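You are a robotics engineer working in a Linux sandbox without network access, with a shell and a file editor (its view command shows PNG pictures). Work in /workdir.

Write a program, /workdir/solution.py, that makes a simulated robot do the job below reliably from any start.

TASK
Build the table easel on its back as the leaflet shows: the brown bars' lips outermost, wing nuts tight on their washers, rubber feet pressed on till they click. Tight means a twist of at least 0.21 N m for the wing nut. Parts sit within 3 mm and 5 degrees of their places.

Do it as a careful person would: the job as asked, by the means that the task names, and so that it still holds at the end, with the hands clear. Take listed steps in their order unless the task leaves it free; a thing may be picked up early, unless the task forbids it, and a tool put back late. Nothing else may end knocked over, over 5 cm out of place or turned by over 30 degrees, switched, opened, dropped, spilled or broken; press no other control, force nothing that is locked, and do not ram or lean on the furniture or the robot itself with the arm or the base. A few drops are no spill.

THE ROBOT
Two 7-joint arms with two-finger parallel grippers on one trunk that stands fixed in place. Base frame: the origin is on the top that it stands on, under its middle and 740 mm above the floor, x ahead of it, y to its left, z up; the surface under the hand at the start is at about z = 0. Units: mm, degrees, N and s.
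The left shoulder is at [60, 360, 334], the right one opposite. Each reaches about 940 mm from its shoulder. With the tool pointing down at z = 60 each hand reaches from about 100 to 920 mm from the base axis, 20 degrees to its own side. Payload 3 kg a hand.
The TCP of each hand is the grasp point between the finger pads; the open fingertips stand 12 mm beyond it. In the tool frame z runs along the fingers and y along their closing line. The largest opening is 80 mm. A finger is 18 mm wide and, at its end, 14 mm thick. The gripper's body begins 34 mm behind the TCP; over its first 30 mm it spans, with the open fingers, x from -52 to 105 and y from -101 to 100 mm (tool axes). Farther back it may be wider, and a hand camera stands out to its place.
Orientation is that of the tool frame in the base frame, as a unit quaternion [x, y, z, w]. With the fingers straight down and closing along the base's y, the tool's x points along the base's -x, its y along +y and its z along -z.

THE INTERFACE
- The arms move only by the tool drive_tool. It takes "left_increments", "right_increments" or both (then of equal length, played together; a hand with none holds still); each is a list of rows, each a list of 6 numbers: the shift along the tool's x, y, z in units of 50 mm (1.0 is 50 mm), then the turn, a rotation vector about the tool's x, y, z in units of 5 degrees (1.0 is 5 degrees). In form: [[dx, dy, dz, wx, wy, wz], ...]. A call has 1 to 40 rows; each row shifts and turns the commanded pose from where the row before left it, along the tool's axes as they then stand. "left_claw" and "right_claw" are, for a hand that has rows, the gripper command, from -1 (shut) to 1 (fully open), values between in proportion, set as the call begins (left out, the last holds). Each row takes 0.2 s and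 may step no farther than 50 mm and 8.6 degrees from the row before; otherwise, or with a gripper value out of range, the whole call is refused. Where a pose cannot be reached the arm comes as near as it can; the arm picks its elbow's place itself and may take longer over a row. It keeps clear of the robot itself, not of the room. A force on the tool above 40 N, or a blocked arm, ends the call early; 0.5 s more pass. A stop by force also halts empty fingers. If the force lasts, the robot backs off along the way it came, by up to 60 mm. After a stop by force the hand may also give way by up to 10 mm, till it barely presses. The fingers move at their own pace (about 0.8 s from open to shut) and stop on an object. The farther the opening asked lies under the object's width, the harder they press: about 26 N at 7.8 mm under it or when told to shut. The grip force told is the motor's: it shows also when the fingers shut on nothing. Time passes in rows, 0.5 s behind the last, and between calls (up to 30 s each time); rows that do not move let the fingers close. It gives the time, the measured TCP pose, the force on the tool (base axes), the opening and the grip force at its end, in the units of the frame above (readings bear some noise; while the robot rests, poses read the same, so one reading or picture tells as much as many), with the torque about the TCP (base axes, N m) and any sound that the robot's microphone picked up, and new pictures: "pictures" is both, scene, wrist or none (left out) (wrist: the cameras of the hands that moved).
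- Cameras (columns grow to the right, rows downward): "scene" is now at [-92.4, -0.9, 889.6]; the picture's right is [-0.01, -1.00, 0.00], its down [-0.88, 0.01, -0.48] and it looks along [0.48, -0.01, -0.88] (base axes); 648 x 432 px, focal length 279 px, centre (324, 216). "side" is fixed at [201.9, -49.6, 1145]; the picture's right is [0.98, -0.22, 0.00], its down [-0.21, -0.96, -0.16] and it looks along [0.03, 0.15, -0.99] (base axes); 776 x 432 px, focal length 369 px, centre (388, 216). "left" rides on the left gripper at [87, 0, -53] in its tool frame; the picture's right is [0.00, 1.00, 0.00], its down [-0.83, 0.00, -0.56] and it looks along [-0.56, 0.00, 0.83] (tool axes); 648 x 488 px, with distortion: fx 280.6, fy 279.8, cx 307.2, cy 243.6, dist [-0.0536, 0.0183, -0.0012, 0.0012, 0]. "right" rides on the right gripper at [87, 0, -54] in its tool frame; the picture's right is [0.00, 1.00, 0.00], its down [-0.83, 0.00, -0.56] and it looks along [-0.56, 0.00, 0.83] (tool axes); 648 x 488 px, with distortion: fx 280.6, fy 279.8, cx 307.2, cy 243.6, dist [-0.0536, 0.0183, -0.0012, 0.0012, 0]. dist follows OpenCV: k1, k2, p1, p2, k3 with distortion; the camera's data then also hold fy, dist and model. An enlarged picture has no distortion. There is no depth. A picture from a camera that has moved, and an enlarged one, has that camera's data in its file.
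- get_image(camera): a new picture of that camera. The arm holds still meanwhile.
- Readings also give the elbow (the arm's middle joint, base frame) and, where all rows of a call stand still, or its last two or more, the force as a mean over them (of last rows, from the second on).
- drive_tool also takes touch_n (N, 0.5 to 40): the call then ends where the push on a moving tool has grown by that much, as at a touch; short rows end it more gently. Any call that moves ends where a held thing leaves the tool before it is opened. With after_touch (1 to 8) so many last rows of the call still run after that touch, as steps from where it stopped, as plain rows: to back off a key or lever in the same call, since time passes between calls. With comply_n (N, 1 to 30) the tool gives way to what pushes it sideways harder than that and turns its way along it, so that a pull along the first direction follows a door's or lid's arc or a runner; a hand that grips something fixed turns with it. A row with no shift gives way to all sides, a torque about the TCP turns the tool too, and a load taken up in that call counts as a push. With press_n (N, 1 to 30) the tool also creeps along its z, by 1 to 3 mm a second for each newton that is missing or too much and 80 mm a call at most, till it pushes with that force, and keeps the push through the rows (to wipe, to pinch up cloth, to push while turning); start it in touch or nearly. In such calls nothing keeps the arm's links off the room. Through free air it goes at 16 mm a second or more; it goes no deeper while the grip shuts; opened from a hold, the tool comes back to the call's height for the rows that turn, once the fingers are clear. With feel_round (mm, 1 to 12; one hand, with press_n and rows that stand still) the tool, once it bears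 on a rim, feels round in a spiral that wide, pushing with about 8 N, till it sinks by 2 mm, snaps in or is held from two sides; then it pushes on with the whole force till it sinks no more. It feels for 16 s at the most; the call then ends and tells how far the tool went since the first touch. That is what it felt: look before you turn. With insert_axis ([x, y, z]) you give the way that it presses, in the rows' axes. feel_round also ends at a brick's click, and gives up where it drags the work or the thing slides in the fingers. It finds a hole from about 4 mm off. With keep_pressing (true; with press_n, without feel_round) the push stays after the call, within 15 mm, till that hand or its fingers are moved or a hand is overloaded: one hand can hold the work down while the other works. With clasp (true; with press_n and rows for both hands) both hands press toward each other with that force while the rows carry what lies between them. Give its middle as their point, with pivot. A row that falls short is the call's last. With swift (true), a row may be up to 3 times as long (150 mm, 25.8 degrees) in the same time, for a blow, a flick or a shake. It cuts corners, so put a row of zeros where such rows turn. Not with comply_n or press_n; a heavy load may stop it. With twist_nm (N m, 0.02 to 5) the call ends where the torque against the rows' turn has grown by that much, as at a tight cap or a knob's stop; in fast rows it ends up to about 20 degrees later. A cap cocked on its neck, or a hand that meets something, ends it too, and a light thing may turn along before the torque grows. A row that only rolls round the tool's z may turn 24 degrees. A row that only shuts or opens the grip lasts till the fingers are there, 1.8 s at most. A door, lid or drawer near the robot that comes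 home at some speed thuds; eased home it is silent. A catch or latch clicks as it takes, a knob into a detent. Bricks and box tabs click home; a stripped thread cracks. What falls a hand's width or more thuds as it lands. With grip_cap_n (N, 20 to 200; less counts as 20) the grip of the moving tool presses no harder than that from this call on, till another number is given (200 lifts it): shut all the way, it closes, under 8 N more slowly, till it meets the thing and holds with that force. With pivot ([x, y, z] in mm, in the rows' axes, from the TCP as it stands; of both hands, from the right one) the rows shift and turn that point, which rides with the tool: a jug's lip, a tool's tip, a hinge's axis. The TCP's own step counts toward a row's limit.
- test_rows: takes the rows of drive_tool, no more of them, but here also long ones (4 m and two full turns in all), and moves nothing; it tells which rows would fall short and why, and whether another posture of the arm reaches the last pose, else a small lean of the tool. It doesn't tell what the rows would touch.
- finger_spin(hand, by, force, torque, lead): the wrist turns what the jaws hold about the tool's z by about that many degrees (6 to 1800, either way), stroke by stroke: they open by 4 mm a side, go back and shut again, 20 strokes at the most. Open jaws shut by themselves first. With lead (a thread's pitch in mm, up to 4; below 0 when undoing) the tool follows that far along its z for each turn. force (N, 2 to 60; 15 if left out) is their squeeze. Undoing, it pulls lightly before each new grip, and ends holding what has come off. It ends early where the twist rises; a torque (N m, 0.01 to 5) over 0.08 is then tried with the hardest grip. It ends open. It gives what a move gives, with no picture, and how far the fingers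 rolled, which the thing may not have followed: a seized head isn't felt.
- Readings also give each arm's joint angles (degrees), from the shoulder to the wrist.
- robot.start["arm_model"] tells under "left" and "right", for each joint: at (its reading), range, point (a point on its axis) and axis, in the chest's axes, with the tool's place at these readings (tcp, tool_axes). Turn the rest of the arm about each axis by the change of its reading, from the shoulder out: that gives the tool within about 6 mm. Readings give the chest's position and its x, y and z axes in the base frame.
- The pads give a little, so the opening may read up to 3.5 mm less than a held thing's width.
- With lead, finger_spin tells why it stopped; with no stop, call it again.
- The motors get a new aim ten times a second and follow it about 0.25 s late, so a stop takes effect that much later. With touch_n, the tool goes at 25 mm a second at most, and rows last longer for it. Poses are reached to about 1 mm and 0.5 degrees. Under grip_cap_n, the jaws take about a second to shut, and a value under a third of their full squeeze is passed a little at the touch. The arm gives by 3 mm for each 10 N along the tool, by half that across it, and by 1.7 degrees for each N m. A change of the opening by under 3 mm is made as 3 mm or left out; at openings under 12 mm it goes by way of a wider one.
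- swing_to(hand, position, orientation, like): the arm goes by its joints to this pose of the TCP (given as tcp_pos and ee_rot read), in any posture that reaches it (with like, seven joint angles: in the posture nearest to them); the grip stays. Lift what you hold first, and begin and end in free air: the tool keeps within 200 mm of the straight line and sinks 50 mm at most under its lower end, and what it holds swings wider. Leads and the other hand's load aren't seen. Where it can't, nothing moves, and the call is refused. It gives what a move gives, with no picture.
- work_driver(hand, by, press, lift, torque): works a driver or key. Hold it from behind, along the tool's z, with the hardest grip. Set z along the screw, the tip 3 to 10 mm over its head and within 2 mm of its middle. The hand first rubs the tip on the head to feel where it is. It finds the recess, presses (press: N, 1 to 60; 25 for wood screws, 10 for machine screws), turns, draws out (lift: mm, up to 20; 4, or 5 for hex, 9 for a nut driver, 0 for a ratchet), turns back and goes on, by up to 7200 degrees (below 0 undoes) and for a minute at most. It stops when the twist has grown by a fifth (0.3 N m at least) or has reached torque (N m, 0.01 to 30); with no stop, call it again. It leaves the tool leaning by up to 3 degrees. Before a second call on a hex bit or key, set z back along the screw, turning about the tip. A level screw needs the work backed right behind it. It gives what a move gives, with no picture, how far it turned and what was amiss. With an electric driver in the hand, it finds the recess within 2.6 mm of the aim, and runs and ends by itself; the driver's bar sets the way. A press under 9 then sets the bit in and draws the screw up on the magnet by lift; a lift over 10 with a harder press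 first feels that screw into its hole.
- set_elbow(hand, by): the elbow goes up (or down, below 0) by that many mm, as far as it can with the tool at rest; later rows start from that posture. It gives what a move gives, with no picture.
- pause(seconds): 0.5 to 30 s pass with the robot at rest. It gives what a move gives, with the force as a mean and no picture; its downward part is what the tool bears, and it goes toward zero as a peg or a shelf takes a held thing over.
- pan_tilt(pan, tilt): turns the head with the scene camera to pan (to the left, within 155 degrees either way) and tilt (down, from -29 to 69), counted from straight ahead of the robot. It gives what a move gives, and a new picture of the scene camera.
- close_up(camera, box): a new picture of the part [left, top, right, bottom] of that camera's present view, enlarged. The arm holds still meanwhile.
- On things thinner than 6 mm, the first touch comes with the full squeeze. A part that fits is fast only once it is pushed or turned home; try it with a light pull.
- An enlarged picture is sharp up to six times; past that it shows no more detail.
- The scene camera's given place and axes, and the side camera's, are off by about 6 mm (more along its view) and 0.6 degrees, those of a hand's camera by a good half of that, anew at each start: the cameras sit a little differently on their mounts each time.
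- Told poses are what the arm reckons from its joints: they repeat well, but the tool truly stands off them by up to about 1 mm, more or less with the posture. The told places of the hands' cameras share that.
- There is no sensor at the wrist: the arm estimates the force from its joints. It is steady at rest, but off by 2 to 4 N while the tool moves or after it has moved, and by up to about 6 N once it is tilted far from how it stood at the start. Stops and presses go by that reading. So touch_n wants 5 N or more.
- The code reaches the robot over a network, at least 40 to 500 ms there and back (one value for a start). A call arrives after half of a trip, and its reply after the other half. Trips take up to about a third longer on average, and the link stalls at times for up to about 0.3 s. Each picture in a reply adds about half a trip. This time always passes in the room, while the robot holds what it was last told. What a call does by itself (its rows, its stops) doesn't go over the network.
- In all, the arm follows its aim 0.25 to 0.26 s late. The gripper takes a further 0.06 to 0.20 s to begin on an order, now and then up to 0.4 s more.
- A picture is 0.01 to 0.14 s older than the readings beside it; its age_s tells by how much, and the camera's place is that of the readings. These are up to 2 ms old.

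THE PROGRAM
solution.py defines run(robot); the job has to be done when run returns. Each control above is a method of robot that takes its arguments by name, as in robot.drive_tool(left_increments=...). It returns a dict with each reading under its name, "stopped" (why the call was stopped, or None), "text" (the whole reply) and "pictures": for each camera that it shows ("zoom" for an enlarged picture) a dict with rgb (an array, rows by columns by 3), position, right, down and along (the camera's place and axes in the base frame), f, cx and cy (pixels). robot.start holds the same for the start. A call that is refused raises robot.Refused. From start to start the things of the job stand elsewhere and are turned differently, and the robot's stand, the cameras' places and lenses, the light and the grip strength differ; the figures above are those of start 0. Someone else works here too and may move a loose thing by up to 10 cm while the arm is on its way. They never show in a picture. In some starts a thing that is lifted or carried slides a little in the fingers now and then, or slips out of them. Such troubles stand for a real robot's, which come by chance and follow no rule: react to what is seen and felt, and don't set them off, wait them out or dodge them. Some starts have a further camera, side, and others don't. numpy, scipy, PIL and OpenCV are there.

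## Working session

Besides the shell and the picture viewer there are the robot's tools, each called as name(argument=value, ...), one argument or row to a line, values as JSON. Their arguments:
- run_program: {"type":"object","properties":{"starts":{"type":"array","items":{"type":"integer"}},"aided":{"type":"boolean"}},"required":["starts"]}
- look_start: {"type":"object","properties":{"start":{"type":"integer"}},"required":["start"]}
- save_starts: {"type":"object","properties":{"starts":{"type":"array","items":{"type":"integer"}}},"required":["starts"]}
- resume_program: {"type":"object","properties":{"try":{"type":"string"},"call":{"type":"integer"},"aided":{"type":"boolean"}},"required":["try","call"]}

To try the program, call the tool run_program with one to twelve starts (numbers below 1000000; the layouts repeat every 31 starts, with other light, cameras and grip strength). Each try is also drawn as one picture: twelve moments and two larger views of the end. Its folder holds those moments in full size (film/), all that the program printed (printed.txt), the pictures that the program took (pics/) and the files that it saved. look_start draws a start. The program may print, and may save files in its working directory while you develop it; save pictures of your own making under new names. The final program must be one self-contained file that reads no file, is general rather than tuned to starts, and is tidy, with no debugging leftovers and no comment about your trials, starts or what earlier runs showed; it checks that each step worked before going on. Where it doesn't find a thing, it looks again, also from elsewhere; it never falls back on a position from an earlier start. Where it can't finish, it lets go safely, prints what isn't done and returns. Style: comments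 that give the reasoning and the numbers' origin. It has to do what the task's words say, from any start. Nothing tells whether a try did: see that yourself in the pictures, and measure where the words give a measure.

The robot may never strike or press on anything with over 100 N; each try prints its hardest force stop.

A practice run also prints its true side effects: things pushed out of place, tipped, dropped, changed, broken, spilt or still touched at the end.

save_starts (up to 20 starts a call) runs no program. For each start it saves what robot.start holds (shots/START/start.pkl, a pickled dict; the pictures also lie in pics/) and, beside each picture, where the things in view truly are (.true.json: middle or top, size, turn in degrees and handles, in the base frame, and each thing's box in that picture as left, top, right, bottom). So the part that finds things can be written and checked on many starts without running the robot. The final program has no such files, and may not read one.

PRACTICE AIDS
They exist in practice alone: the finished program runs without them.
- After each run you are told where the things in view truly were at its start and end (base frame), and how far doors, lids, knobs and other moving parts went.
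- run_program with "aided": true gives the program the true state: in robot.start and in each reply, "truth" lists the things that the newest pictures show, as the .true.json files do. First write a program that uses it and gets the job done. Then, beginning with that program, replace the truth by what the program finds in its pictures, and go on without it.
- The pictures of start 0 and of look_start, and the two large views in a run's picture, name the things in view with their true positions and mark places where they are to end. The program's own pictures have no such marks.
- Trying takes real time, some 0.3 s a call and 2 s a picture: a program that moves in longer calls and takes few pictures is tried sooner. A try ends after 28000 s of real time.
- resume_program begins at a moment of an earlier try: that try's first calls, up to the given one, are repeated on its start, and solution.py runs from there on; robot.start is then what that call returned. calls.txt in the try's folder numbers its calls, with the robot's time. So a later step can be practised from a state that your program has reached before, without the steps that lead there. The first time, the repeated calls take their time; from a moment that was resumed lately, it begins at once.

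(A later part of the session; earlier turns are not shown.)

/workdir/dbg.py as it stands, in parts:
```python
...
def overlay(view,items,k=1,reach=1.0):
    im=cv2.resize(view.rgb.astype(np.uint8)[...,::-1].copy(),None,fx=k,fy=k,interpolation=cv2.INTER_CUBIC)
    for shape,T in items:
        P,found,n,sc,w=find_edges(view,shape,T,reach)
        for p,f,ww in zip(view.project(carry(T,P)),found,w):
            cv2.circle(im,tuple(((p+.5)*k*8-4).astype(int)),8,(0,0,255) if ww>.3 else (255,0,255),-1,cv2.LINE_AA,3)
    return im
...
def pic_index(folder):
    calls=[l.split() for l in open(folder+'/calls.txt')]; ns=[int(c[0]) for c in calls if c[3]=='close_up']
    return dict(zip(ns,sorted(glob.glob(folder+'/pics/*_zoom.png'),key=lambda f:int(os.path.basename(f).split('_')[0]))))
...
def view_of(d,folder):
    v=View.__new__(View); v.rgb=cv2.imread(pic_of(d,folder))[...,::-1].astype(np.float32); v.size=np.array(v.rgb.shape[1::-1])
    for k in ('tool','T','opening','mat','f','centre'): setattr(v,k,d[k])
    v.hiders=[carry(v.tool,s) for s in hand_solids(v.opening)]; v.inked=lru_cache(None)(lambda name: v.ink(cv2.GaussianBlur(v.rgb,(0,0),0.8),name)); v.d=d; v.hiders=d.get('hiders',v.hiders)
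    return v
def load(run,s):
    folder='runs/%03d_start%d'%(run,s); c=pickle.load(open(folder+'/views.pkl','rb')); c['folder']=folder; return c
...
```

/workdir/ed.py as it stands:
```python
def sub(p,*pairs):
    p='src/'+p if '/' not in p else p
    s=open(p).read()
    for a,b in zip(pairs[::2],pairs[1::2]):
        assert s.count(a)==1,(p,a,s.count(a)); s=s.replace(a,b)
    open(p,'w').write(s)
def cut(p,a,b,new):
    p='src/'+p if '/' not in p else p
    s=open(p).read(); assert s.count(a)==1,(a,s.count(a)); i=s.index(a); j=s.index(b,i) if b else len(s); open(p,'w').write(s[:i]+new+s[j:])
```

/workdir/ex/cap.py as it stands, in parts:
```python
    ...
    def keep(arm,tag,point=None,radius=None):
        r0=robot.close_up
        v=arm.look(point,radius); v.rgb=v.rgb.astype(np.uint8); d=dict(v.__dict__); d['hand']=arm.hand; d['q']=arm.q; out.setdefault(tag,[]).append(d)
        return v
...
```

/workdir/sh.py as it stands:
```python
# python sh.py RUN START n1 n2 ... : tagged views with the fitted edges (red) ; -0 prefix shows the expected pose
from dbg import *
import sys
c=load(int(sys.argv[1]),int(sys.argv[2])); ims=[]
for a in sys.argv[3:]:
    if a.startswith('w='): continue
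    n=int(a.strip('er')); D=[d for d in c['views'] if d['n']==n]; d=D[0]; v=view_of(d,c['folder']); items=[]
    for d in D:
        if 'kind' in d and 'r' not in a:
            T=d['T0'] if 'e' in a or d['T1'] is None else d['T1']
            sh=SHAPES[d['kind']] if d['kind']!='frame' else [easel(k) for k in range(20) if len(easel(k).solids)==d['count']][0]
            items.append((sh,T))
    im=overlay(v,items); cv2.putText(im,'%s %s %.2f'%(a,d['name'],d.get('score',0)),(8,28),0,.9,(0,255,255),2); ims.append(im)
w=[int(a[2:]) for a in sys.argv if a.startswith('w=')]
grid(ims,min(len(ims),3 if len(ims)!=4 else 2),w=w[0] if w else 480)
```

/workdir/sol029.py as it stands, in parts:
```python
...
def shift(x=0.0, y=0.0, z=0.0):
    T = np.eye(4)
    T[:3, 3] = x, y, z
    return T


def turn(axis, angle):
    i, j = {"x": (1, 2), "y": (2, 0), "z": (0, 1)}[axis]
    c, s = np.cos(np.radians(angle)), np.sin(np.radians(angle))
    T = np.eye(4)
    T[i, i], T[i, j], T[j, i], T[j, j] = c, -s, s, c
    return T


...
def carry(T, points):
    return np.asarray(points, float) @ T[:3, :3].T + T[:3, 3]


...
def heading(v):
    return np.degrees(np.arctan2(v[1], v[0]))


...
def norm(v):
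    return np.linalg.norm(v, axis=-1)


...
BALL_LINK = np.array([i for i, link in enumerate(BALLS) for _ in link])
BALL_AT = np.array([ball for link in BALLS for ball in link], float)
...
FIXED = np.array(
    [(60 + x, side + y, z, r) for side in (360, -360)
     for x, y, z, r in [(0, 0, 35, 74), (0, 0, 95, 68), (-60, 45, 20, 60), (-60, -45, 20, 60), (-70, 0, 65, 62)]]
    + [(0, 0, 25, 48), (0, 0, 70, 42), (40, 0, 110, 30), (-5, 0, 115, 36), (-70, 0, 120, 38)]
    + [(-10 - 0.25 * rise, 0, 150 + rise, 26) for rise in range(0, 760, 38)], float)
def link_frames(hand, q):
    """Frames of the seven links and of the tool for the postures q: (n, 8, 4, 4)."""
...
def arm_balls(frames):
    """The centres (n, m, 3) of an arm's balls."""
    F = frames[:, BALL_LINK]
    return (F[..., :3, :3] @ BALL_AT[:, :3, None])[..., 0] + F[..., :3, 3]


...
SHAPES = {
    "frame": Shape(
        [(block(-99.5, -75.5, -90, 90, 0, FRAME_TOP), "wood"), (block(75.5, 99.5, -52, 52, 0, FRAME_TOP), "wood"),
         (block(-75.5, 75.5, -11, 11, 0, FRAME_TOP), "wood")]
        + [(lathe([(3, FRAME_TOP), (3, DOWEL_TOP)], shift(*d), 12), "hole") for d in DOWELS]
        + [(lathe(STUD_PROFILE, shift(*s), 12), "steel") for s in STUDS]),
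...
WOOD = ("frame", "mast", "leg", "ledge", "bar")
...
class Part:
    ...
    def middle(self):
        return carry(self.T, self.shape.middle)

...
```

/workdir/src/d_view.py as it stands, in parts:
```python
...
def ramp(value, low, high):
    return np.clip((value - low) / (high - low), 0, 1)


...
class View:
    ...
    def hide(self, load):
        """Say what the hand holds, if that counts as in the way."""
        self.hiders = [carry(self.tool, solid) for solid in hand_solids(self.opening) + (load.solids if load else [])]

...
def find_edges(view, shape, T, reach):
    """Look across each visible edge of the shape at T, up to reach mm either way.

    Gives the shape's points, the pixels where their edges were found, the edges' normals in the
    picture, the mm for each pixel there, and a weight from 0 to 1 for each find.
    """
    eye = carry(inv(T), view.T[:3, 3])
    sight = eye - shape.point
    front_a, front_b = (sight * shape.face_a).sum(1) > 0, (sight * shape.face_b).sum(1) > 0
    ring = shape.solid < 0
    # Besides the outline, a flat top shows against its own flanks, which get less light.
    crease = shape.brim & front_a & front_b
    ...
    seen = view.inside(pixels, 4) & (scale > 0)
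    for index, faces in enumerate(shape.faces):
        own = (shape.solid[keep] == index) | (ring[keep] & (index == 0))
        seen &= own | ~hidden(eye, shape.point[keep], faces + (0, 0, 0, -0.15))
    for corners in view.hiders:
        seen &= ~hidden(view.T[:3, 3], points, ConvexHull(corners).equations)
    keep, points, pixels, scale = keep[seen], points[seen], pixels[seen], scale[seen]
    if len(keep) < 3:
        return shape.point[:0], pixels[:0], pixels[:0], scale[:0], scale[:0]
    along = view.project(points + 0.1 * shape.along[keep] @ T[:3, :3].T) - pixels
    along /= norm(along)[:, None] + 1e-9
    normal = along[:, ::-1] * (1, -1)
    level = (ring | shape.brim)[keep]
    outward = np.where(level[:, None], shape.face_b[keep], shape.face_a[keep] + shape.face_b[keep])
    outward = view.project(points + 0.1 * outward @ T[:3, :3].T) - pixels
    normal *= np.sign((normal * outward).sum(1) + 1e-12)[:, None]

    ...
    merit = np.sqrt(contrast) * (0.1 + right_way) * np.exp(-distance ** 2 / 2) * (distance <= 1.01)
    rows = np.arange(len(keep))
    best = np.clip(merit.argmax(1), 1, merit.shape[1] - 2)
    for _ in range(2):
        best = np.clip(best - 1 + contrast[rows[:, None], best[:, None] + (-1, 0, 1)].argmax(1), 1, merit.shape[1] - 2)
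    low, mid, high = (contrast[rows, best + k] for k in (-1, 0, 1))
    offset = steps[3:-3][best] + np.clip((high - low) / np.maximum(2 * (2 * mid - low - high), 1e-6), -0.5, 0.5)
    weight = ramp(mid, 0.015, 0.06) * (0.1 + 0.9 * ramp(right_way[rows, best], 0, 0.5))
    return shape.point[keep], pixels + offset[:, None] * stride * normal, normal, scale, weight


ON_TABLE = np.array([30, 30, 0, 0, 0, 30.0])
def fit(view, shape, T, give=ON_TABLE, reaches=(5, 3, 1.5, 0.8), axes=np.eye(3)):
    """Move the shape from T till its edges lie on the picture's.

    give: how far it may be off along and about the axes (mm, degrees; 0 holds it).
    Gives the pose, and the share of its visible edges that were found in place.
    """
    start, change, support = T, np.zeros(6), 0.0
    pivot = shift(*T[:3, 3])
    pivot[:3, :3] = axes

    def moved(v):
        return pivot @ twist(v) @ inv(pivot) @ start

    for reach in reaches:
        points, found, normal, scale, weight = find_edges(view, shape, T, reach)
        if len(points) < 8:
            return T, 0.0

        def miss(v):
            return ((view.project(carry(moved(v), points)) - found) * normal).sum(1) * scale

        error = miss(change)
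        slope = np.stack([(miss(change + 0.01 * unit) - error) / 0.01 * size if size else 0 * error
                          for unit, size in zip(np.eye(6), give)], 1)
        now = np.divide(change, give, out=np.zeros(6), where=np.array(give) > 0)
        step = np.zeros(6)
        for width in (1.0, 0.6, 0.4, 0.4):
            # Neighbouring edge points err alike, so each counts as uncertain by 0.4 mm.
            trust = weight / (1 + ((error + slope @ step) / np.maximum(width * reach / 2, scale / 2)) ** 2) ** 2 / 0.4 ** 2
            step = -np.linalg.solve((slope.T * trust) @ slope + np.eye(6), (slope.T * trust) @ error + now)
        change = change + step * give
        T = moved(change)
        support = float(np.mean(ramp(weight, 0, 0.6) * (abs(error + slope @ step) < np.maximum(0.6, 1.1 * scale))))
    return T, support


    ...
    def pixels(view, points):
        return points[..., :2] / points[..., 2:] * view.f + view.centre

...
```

```bash
cd /workdir && cat > t17.py <<'E'
from dbg import *
for h,q in (('right',[15,14,7,-161,-138,200,-126]),('right',[26,14,-2,-161,-136,202,-131]),('right',[102,13,-6,-167,119,199,-136]),('right',[-60,42,63,-167,-45,175,-18]),('right',[-5,-1,-47,-144,-104,189,52])):
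    F=link_frames(h,q); b=arm_balls(F)[0]; r=BALL_AT[:,3]; T=F[0,7]
    print(T[:3,3].round(),'yaw',round(heading(T[:,1])+90),'tilt',round(np.degrees(np.arcsin(T[2,0]))),'wrist',F[0,5,:3,3].round())
    D=norm(b[:,None]-b)-r-r[:,None]
    print('   ',{(i,j):int(D[np.ix_(BALL_LINK==i,BALL_LINK==j)].min()) for i in range(8) for j in range(i+3,8) if D[np.ix_(BALL_LINK==i,BALL_LINK==j)].min()<90})
    E=norm(b[:,None]-FIXED[:,:3])-r[:,None]-FIXED[:,3]; print('    fixed',{i:(int(E[BALL_LINK==i].min()),FIXED[E[BALL_LINK==i].min(0).argmin()].tolist()) for i in range(4,8) if E[BALL_LINK==i].min()<100})
E
python t17.py; ./sp 029 131 702 702 500; ./sp 029 131 731 733 420; awk '$1>=1170 && $1<=1185' runs/029_start124/log.txt | cut -c1-120; awk '$1>=440 && $1<=530' runs/029_start131/log.txt | cut -c1-130
```

```text
[ 180. -193.   75.] yaw 151 tilt 18 wrist [ 312. -256.  246.]
    {(0, 6): 54, (0, 7): 47, (4, 7): 78}
    fixed {6: (73, [60.0, -360.0, 95.0, 68.0]), 7: (40, [60.0, -360.0, 95.0, 68.0])}
[ 173. -191.   76.] yaw 156 tilt 18 wrist [ 309. -250.  245.]
    {(0, 6): 56, (0, 7): 49, (4, 7): 77}
    fixed {6: (76, [60.0, -360.0, 95.0, 68.0]), 7: (41, [60.0, -360.0, 95.0, 68.0])}
[ 180. -185.   76.] yaw -22 tilt 20 wrist [  37. -127.  240.]
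    {(0, 7): 43, (1, 4): 81, (4, 7): 74}
    fixed {4: (36, [-29.0, 0.0, 226.0, 26.0]), 5: (71, [-29.0, 0.0, 226.0, 26.0]), 7: (41, [60.0, -360.0, 95.0, 68.0])}
[ 309. -130.   82.] yaw -72 tilt -35 wrist [ 281. -299.  229.]
    {(0, 4): 89, (1, 4): 27, (1, 5): 89, (4, 7): 48}
    fixed {}
[ 439. -654.  224.] yaw 226 tilt -4 wrist [ 290. -655.  392.]
    {(4, 7): 70}
    fixed {}
702 1140.5 {right: 16x} | r p[180.1,-194.1,75.6] F[1.1,2.3,-0.3] M[-0.19,0.22,0.14] o35.3 q[15,14,7,161,-138,-20,-171] right hand out of reach,approached as far as the arm can: row 15 (row 15: the arm would meet the robots body; short by 17.0 mm and 3.0 degrees) / 
731 1195.6 {right: 5x} | r p[174.6,-189.8,77.3] F[2.6,3.6,0.2] M[-0.25,0.38,0.21] o35.3 q[26,14,-2,161,-136,-22,-176] right hand out of reach,approached as far as the arm can: row 4 (row 4: the arm would meet the robots body; short by 16.0 mm and 4.0 degrees) / 
732 1196.5 {right: 2x} | r p[174.5,-190,89.8] F[2.3,0.7,-0.7] M[0.13,0.33,0.03] o35.3 q[28,11,-3,161,-139,-24,-171] 
733 1202.5 {right: 25x} | r p[180.2,-186.2,76] F[-1.1,-0.6,0.7] M[0.14,-0.04,-0.09] o35.3 q[102,13,-6,167,119,-19,-181] right hand out of reach,approached as far as the arm can: row 24 (row 24: the arm would meet the robots body; short by 21.0 mm and 6.0 degrees) / 
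1176 1927 locate frame 0.78 [1.34 0.14 0.  ] 0
1179 1932 grip 17.3 18.5 [-0.82 -0.88  1.15]
1181 1933 in hand foot [-0.04  0.08 -0.16 -0.1  -0.55 -0.  ] 0.64
1184 1936 peg [0. 0. 0. 0. 0. 0.] 0.00
1185 1938 TROUBLE the right arm fell short or met something
443 716 locate frame 0.79 [-1.15  0.08  0.  ] 0
446 720 grip 21.7 22 [ 0.7  -0.05 -0.2 ]
453 735 fetch nut 2 right [ 378.75 -183.32    4.97] costs 1.0 0.2 2.7
462 751 locate nut 0.93 [-0.54 -0.48 -0.  ] 114
462 751 TROUBLE the nut lies otherwise than it seemed
462 751 STEP nut 2
462 751 fetch nut 2 right [ 378.21 -183.8     4.97] costs 2.5 0.2 2.7
466 754 locate nut 0.93 [ 0.13 -0.14 -0.  ] 114
470 760 grip 31.2 31 [0.4  0.35 2.2 ]
475 768 in hand nut [-0.81 -0.46  0.03 -0.71  2.89  0.96] 0.91
476 768 stud [-0.64  0.21] 0.74
483 778 depth -20.230038000799738 -23.123746443710033
484 796 felt [ 7.64 -1.81 -8.83]
488 799 on stud nut 2 None 0.50
489 799 locate frame 0.74 [-3.07  2.06 -0.  ] 0
490 799 on stud nut 2 None 0.50
490 799 TROUBLE the nut 2 is not on its stud
496 812 clue wood [320.75 122.38   0.  ] 164 frame 0.77
497 812 clue brass [359.62 168.13   0.  ] 12 nut 0.76
497 812 STEP nut 2
497 812 fetch nut 2 right [112.09 -90.24   8.85] costs 3.6 0.5 1.0
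502 825 locate nut 0.83 [ 0.91 -0.73 -0.  ] 0
505 830 grip 11.8 12 [0.09 1.17 0.6 ]
515 843 in hand nut [ 0.37  0.3   0.11 -1.17 -1.85  0.28] 0.84
516 843 stud [0.61 0.13] 0.41
517 843 locate frame 0.78 [-0.52 -0.57  0.  ] 0
518 843 stud [ 1.17 -0.21] 0.45
519 843 locate frame 0.78 [-0.01 -0.01  0.  ] 0
526 852 depth 5.202047309076086 4.399999999999999
530 856 on stud nut 2 [-0.33 -0.17  0.48  0.    0.   -1.68] 0.88
530 856 STEP tightening nut 2
```

```bash
cd /workdir && ./sp 029 124 1172 1173 200; ./sp 029 124 1182 1182 200; python sh.py 29 124 1181r 1184r w=400; grep -h -E "peg|short|push|felt" runs/029_start124/log.txt runs/029_start132/log.txt | awk '$1>1070' | cut -c1-70 | awk '{printf "%s; ", $0}'
```

```text
1172 1916.4 {right: 6x} | r p[308.3,-126.5,84.7] F[-0.3,0.3,2.5] M[-0.19,-0.08,-0.12] o13.5 q[-60,42,65,168,-37,4,-68]  / stops so far: 1,the hardest at 40 N
1173 1925.1 {left: 40x} | l p[234.5,103.6,84.2] F[0.5,-0.7,0.2] M[0.23,0.11,-0.06] o35.5 q[86,3,-28,159,-6,38,-190]  / stops so far: 1,the hardest at 40 N
1182 1935.2 {right: 5x} | r p[310.9,-126.5,25.4] F[0.2,1.4,2.3] M[-0.23,-0.03,0.04] o15.4 q[-39,44,44,163,-37,-6,-72]  / stops so far: 1,the hardest at 40 N
1184 1936 peg [0. 0. 0. 0. 0. 0.] 0.00; 1185 1938 TROUBLE the right arm fell short or met something; 1222 2001 peg [ 0.34 -0.11  0.    0.    0.    0.  ] 1.00; 1228 2010 short 2.577179094548111; 1229 2011 push 1.4 2.513470038604991 False; 1230 2012 push 0.1 4.998671019688192 False; 1231 2013 push -1.1 8.321049761591052 False; 1232 2014 push -2.5 11.317812818880991 False; 1233 2015 push -4.9 14.861055275632445 True; 1276 2085 peg [-2.73 -0.84  0.    0.    0.    0.  ] 0.22; 1282 2094 short 8.8355195523871; 1283 2101 felt -3.593526963501452; 1284 2102 push -4.6 1.1615097179940557 False; 1285 2103 push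 -5.5 5.337325295183208 False; 1286 2104 push -7.0 7.702299540605514 False; 1287 2105 push -8.5 11.27962625803383 False; 1288 2106 push -10.8 11.063449179739697 False; 1289 2108 push -12.2 13.157401698403943 False; 1290 2109 push -13.4 16.660507120432026 False; 1291 2110 push -14.6 19.491702766189427 False; 1292 2111 push -15.7 22.138187440728338 False; 1293 2112 push -17.3 25.565470809575395 True; 1112 1676 peg [-1.53  0.47  0.    0.    0.    0.  ] 0.96; 1115 1680 short 3.406502000298575; 1116 1682 push 1.6 0.6926545559323806 False; 1117 1682 push 0.4 4.055562229389715 False; 1118 1683 push -0.3 6.69173873532368 False; 1119 1684 push -1.2 9.974727269531042 False; 1120 1685 push -2.2 13.061936185079064 False; 1121 1686 push -4.3 16.121883811354294 True; 1371 2001 TROUBLE the left arm fell short or met something; 1375 2012 TROUBLE the left arm fell short or met something; 1379 2018 TROUBLE the left arm fell short or met something; 1425 2080 TROUBLE the left arm fell short or met something; 1432 2101 RESULT 18 19 the left arm fell short or met something; Traceback (most recent call last):
  File "/workdir/sh.py", line 7, in <module>
    n=int(a.strip('er')); D=[d for d in c['views'] if d['n']==n]; d=D[0]; v=view_of(d,c['folder']); items=[]
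                                                                            ~~~~~~~^^^^^^^^^^^^^^^
  File "/workdir/dbg.py", line 33, in view_of
    v=View.__new__(View); v.rgb=cv2.imread(pic_of(d,folder))[...,::-1].astype(np.float32); v.size=np.array(v.rgb.shape[1::-1])
                                           ~~~~~~^^^^^^^^^^
  File "/workdir/dbg.py", line 27, in pic_of
    return pic_index(folder)[d['n']]
           ~~~~~~~~~~~~~~~~~^^^^^^^^
KeyError: 1184
```

View /workdir/pics/a.png

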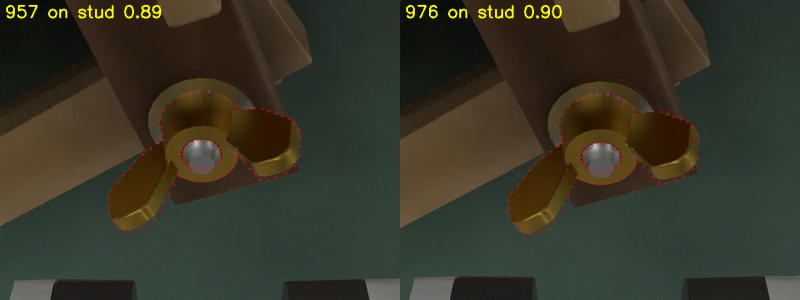

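```bash
cd /workdir && python - <<'E'
from ed import *
sub('src/d_view.py','''    Gives the shape's points, the pixels where''','''    Gives the numbers of the shape's points, the pixels where''',
'''        return shape.point[:0], pixels[:0], pixels[:0], scale[:0], scale[:0]''','''        return keep[:0], pixels[:0], pixels[:0], scale[:0], scale[:0]''',
'''    return shape.point[keep], pixels + offset''','''    return keep, pixels + offset''',
'''        points, found, normal, scale, weight = find_edges(view, shape, T, reach)
        if len(points) < 8:
            return T, 0.0
''','''        seen, found, normal, scale, weight = find_edges(view, shape, T, reach)
        if len(seen) < 8:
            return T, 0.0
''','''carry(moved(v), points)''','''carry(moved(v), shape.point[seen])''',
'''        support = float(np.mean(ramp(weight, 0, 0.6) * (abs(error + slope @ step) < np.maximum(0.6, 1.1 * scale))))
    return T, support
''','''    in_place = ramp(weight, 0, 0.6) * (abs(error + slope @ step) < np.maximum(0.6, 1.1 * scale))
    across = abs(shape.along[seen, 0]) < 0.75
    fit.last = in_place.mean(), in_place[across].mean() if across.any() else -1, across.sum()
    return T, float(in_place.mean())
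''','start, change, support = T, np.zeros(6), 0.0','start, change = T, np.zeros(6)')
sub('dbg.py','P,found,n,sc,w=find_edges(view,shape,T,reach)','P,found,n,sc,w=find_edges(view,shape,T,reach); P=shape.point[P]')
E
cat > t18.py <<'E'
from dbg import *
import collections
out=collections.defaultdict(list)
for f in sorted(glob.glob('runs/029*')):
    s=int(f.split('start')[1]); c=load(29,s)
    for d in c['views']:
        if d['name'] in('locate','in hand') and d['kind'] in WOOD[1:] and d['T1'] is not None and d['n'] in pic_index(f):
            v=view_of(d,f); sh=SHAPES[d['kind']]; T=d['T1']; r=[]
            if d['name']=='in hand': v.hide(None)
            for M in (np.eye(4),shift(25),shift(-25),shift(*2*sh.middle[:2])@turn('z',180)):
                fit.last=(0,0,0); fit(v,sh,T@M,ON_TABLE/10,(1.5,.7)); r.append(fit.last)
            out[d['name'],d['kind']].append('%d:%d %.2f/%.2f(%d) [%s]'%(s,d['n'],*r[0],' '.join('%.1f/%.1f'%x[:2] for x in r[1:])))
for k in sorted(out):
    print(k); print('  '+'; '.join(x.replace('0.','.') for x in out[k][:16]))
E
python t18.py
```

```text
('in hand', 'bar')
  124:167 .81/.87(78) [.2/.2 .2/.1 .7/.7]; 128:170 .89/.88(78) [.2/.2 .2/.2 .7/.7]; 131:151 .89/.89(78) [.2/.2 .2/.1 .7/.7]; 132:205 .81/.79(78) [.1/.1 .1/.1 .6/.6]
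('in hand', 'ledge')
  124:144 .78/.78(46) [.4/.3 .3/.1 .5/.6]; 128:151 .88/.92(40) [.4/.1 .3/.1 .5/.6]; 131:130 .74/.67(47) [.3/.2 .4/.3 .6/.6]; 132:179 .93/.94(39) [.5/.3 .3/.1 .6/.7]; 133:162 .94/.96(52) [.3/.1 .4/.2 .6/.7]; 152:144 .78/.81(46) [.4/.3 .3/.2 .6/.6]
('in hand', 'leg')
  124:98 1.00/1.00(21) [.6/.0 .4/.1 .5/.0]; 124:123 .85/.71(40) [.5/.3 .4/.1 .3/.1]; 125:225 .98/1.00(7) [.6/.0 .5/.1 .6/.0]; 125:253 1.00/1.00(10) [.6/.0 .4/.0 .6/.0]; 128:106 1.00/1.00(14) [.6/.0 .4/.1 .5/.0]; 128:127 .94/1.00(14) [.5/.0 .4/.0 .5/.0]; 131:86 .77/.57(40) [.6/.2 .4/.1 .3/.1]; 131:110 .98/1.00(21) [.5/.0 .4/.0 .5/.2]; 132:99 .95/1.00(7) [.5/.0 .5/.0 .5/.0]; 132:159 1.00/1.00(7) [.5/.0 .4/.0 .6/.0]; 133:97 .95/1.00(16) [.5/.1 .4/.0 .6/.2]; 133:116 .93/.93(14) [.6/.1 .5/.1 .6/.1]; 136:91 .94/1.00(21) [.5/.0 .4/.0 .5/.0]; 138:124 .75/.66(21) [.4/.0 .3/.0 .4/.0]; 149:198 .94/1.00(14) [.5/.0 .5/.0 .7/.4]; 152:82 .90/.96(28) [.4/.0 .4/.0 .4/.1]
('in hand', 'mast')
  124:75 .89/.61(14) [.4/.0 .6/.0 .6/.0]; 125:90 .18/.00(14) [.2/.1 .2/.0 .3/.5]; 125:100 .19/.01(14) [.2/.1 .1/.0 .2/.0]; 125:108 .18/.00(14) [.2/.1 .1/.0 .2/.0]; 125:118 .18/.01(14) [.2/.1 .1/.0 .2/.0]; 125:125 .32/.30(35) [.2/.0 .2/.0 .3/.4]; 125:135 .34/.26(35) [.3/.0 .3/.0 .4/.4]; 125:180 .85/1.00(14) [.5/.4 .5/.3 .4/.1]; 128:83 .95/1.00(14) [.6/.0 .6/.0 .6/.0]; 129:78 .48/.37(14) [.4/.1 .3/.0 .3/.0]; 131:66 .97/-1.00(0) [.5/.0 .5/.0 .5/.2]; 132:79 .99/1.00(14) [.7/.0 .5/.0 .5/.0]; 133:74 .98/1.00(14) [.5/.1 .6/.2 .6/.1]; 136:70 .97/1.00(14) [.6/.0 .5/.1 .6/.0]; 138:67 .84/.64(14) [.5/.0 .4/.1 .5/.0]; 149:93 .94/.95(21) [.4/.0 .5/.0 .5/.4]
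('locate', 'bar')
  124:159 .99/.99(78) [.3/.2 .2/.2 .8/.8]; 128:162 1.00/1.00(78) [.3/.2 .3/.2 .8/.8]; 131:143 1.00/1.00(78) [.3/.2 .2/.2 .8/.9]; 132:197 .96/.93(78) [.2/.2 .3/.1 .8/.8]
('locate', 'ledge')
  124:135 .90/.89(54) [.3/.2 .5/.3 .6/.6]; 128:142 .93/.90(61) [.5/.3 .3/.2 .6/.7]; 131:122 .99/1.00(80) [.3/.2 .5/.3 .7/.8]; 132:171 .85/.74(54) [.5/.3 .3/.2 .6/.6]; 133:132 1.00/1.00(80) [.3/.2 .5/.4 .7/.8]; 133:154 .98/1.00(54) [.3/.2 .5/.2 .6/.7]; 152:136 .98/1.00(54) [.5/.3 .4/.3 .7/.8]
('locate', 'leg')
  124:90 .78/.57(43) [.5/.0 .4/.1 .5/.1]; 124:115 .93/.91(69) [.5/.0 .4/.2 .5/.3]; 125:216 .98/.97(35) [.5/.1 .6/.0 .5/.2]; 125:245 .99/.96(43) [.5/.0 .3/.0 .5/.1]; 128:98 .94/.83(43) [.5/.0 .4/.1 .5/.1]; 128:119 .89/.80(35) [.5/.1 .6/.0 .5/.2]; 131:78 .99/.97(59) [.5/.0 .4/.2 .5/.3]; 131:102 1.00/1.00(21) [.4/.0 .5/.0 .5/.1]; 132:91 .95/.89(35) [.4/.0 .6/.0 .5/.1]; 132:151 .98/.95(36) [.5/.0 .4/.0 .5/.1]; 133:89 1.00/1.00(35) [.5/.2 .6/.0 .5/.2]; 133:108 1.00/1.00(35) [.5/.1 .6/.0 .5/.1]; 136:83 .63/.74(35) [.3/.2 .4/.0 .3/.1]; 136:106 .66/.86(21) [.3/.0 .3/.0 .3/.1]; 136:129 .75/.63(35) [.3/.0 .5/.0 .5/.1]; 138:93 .92/.83(29) [.5/.0 .4/.0 .5/.1]
('locate', 'mast')
  124:66 1.00/1.00(35) [.4/.0 .5/.0 .6/.3]; 125:82 1.00/1.00(35) [.4/.0 .6/.3 .6/.3]; 125:153 .57/.48(59) [.4/.2 .3/.0 .3/.0]; 125:172 .83/.81(35) [.4/.1 .4/.0 .4/.1]; 128:75 1.00/1.00(20) [.4/.0 .5/.0 .5/.2]; 129:69 .95/.94(35) [.4/.0 .5/.0 .6/.3]; 131:55 1.00/1.00(35) [.4/.0 .5/.0 .6/.3]; 132:66 1.00/1.00(35) [.4/.0 .5/.0 .6/.3]; 133:66 1.00/1.00(20) [.4/.0 .6/.0 .5/.1]; 136:62 .75/.54(35) [.5/.0 .4/.0 .4/.2]; 138:55 .86/.66(41) [.4/.0 .4/.0 .4/.1]; 149:67 .92/.86(28) [.5/.0 .4/.0 .6/.3]; 149:85 .87/.82(28) [.5/.0 .4/.0 .6/.3]; 149:165 1.00/1.00(35) [.4/.0 .6/.2 .6/.3]; 152:53 .94/.80(35) [.5/.0 .4/.0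 .5/.2]Traceback (most recent call last):
  File "<stdin>", line 19, in <module>
  File "/workdir/ed.py", line 3, in sub
    s=open(p).read()
      ~~~~^^^
FileNotFoundError: [Errno 2] No such file or directory: 'src/dbg.py'
```

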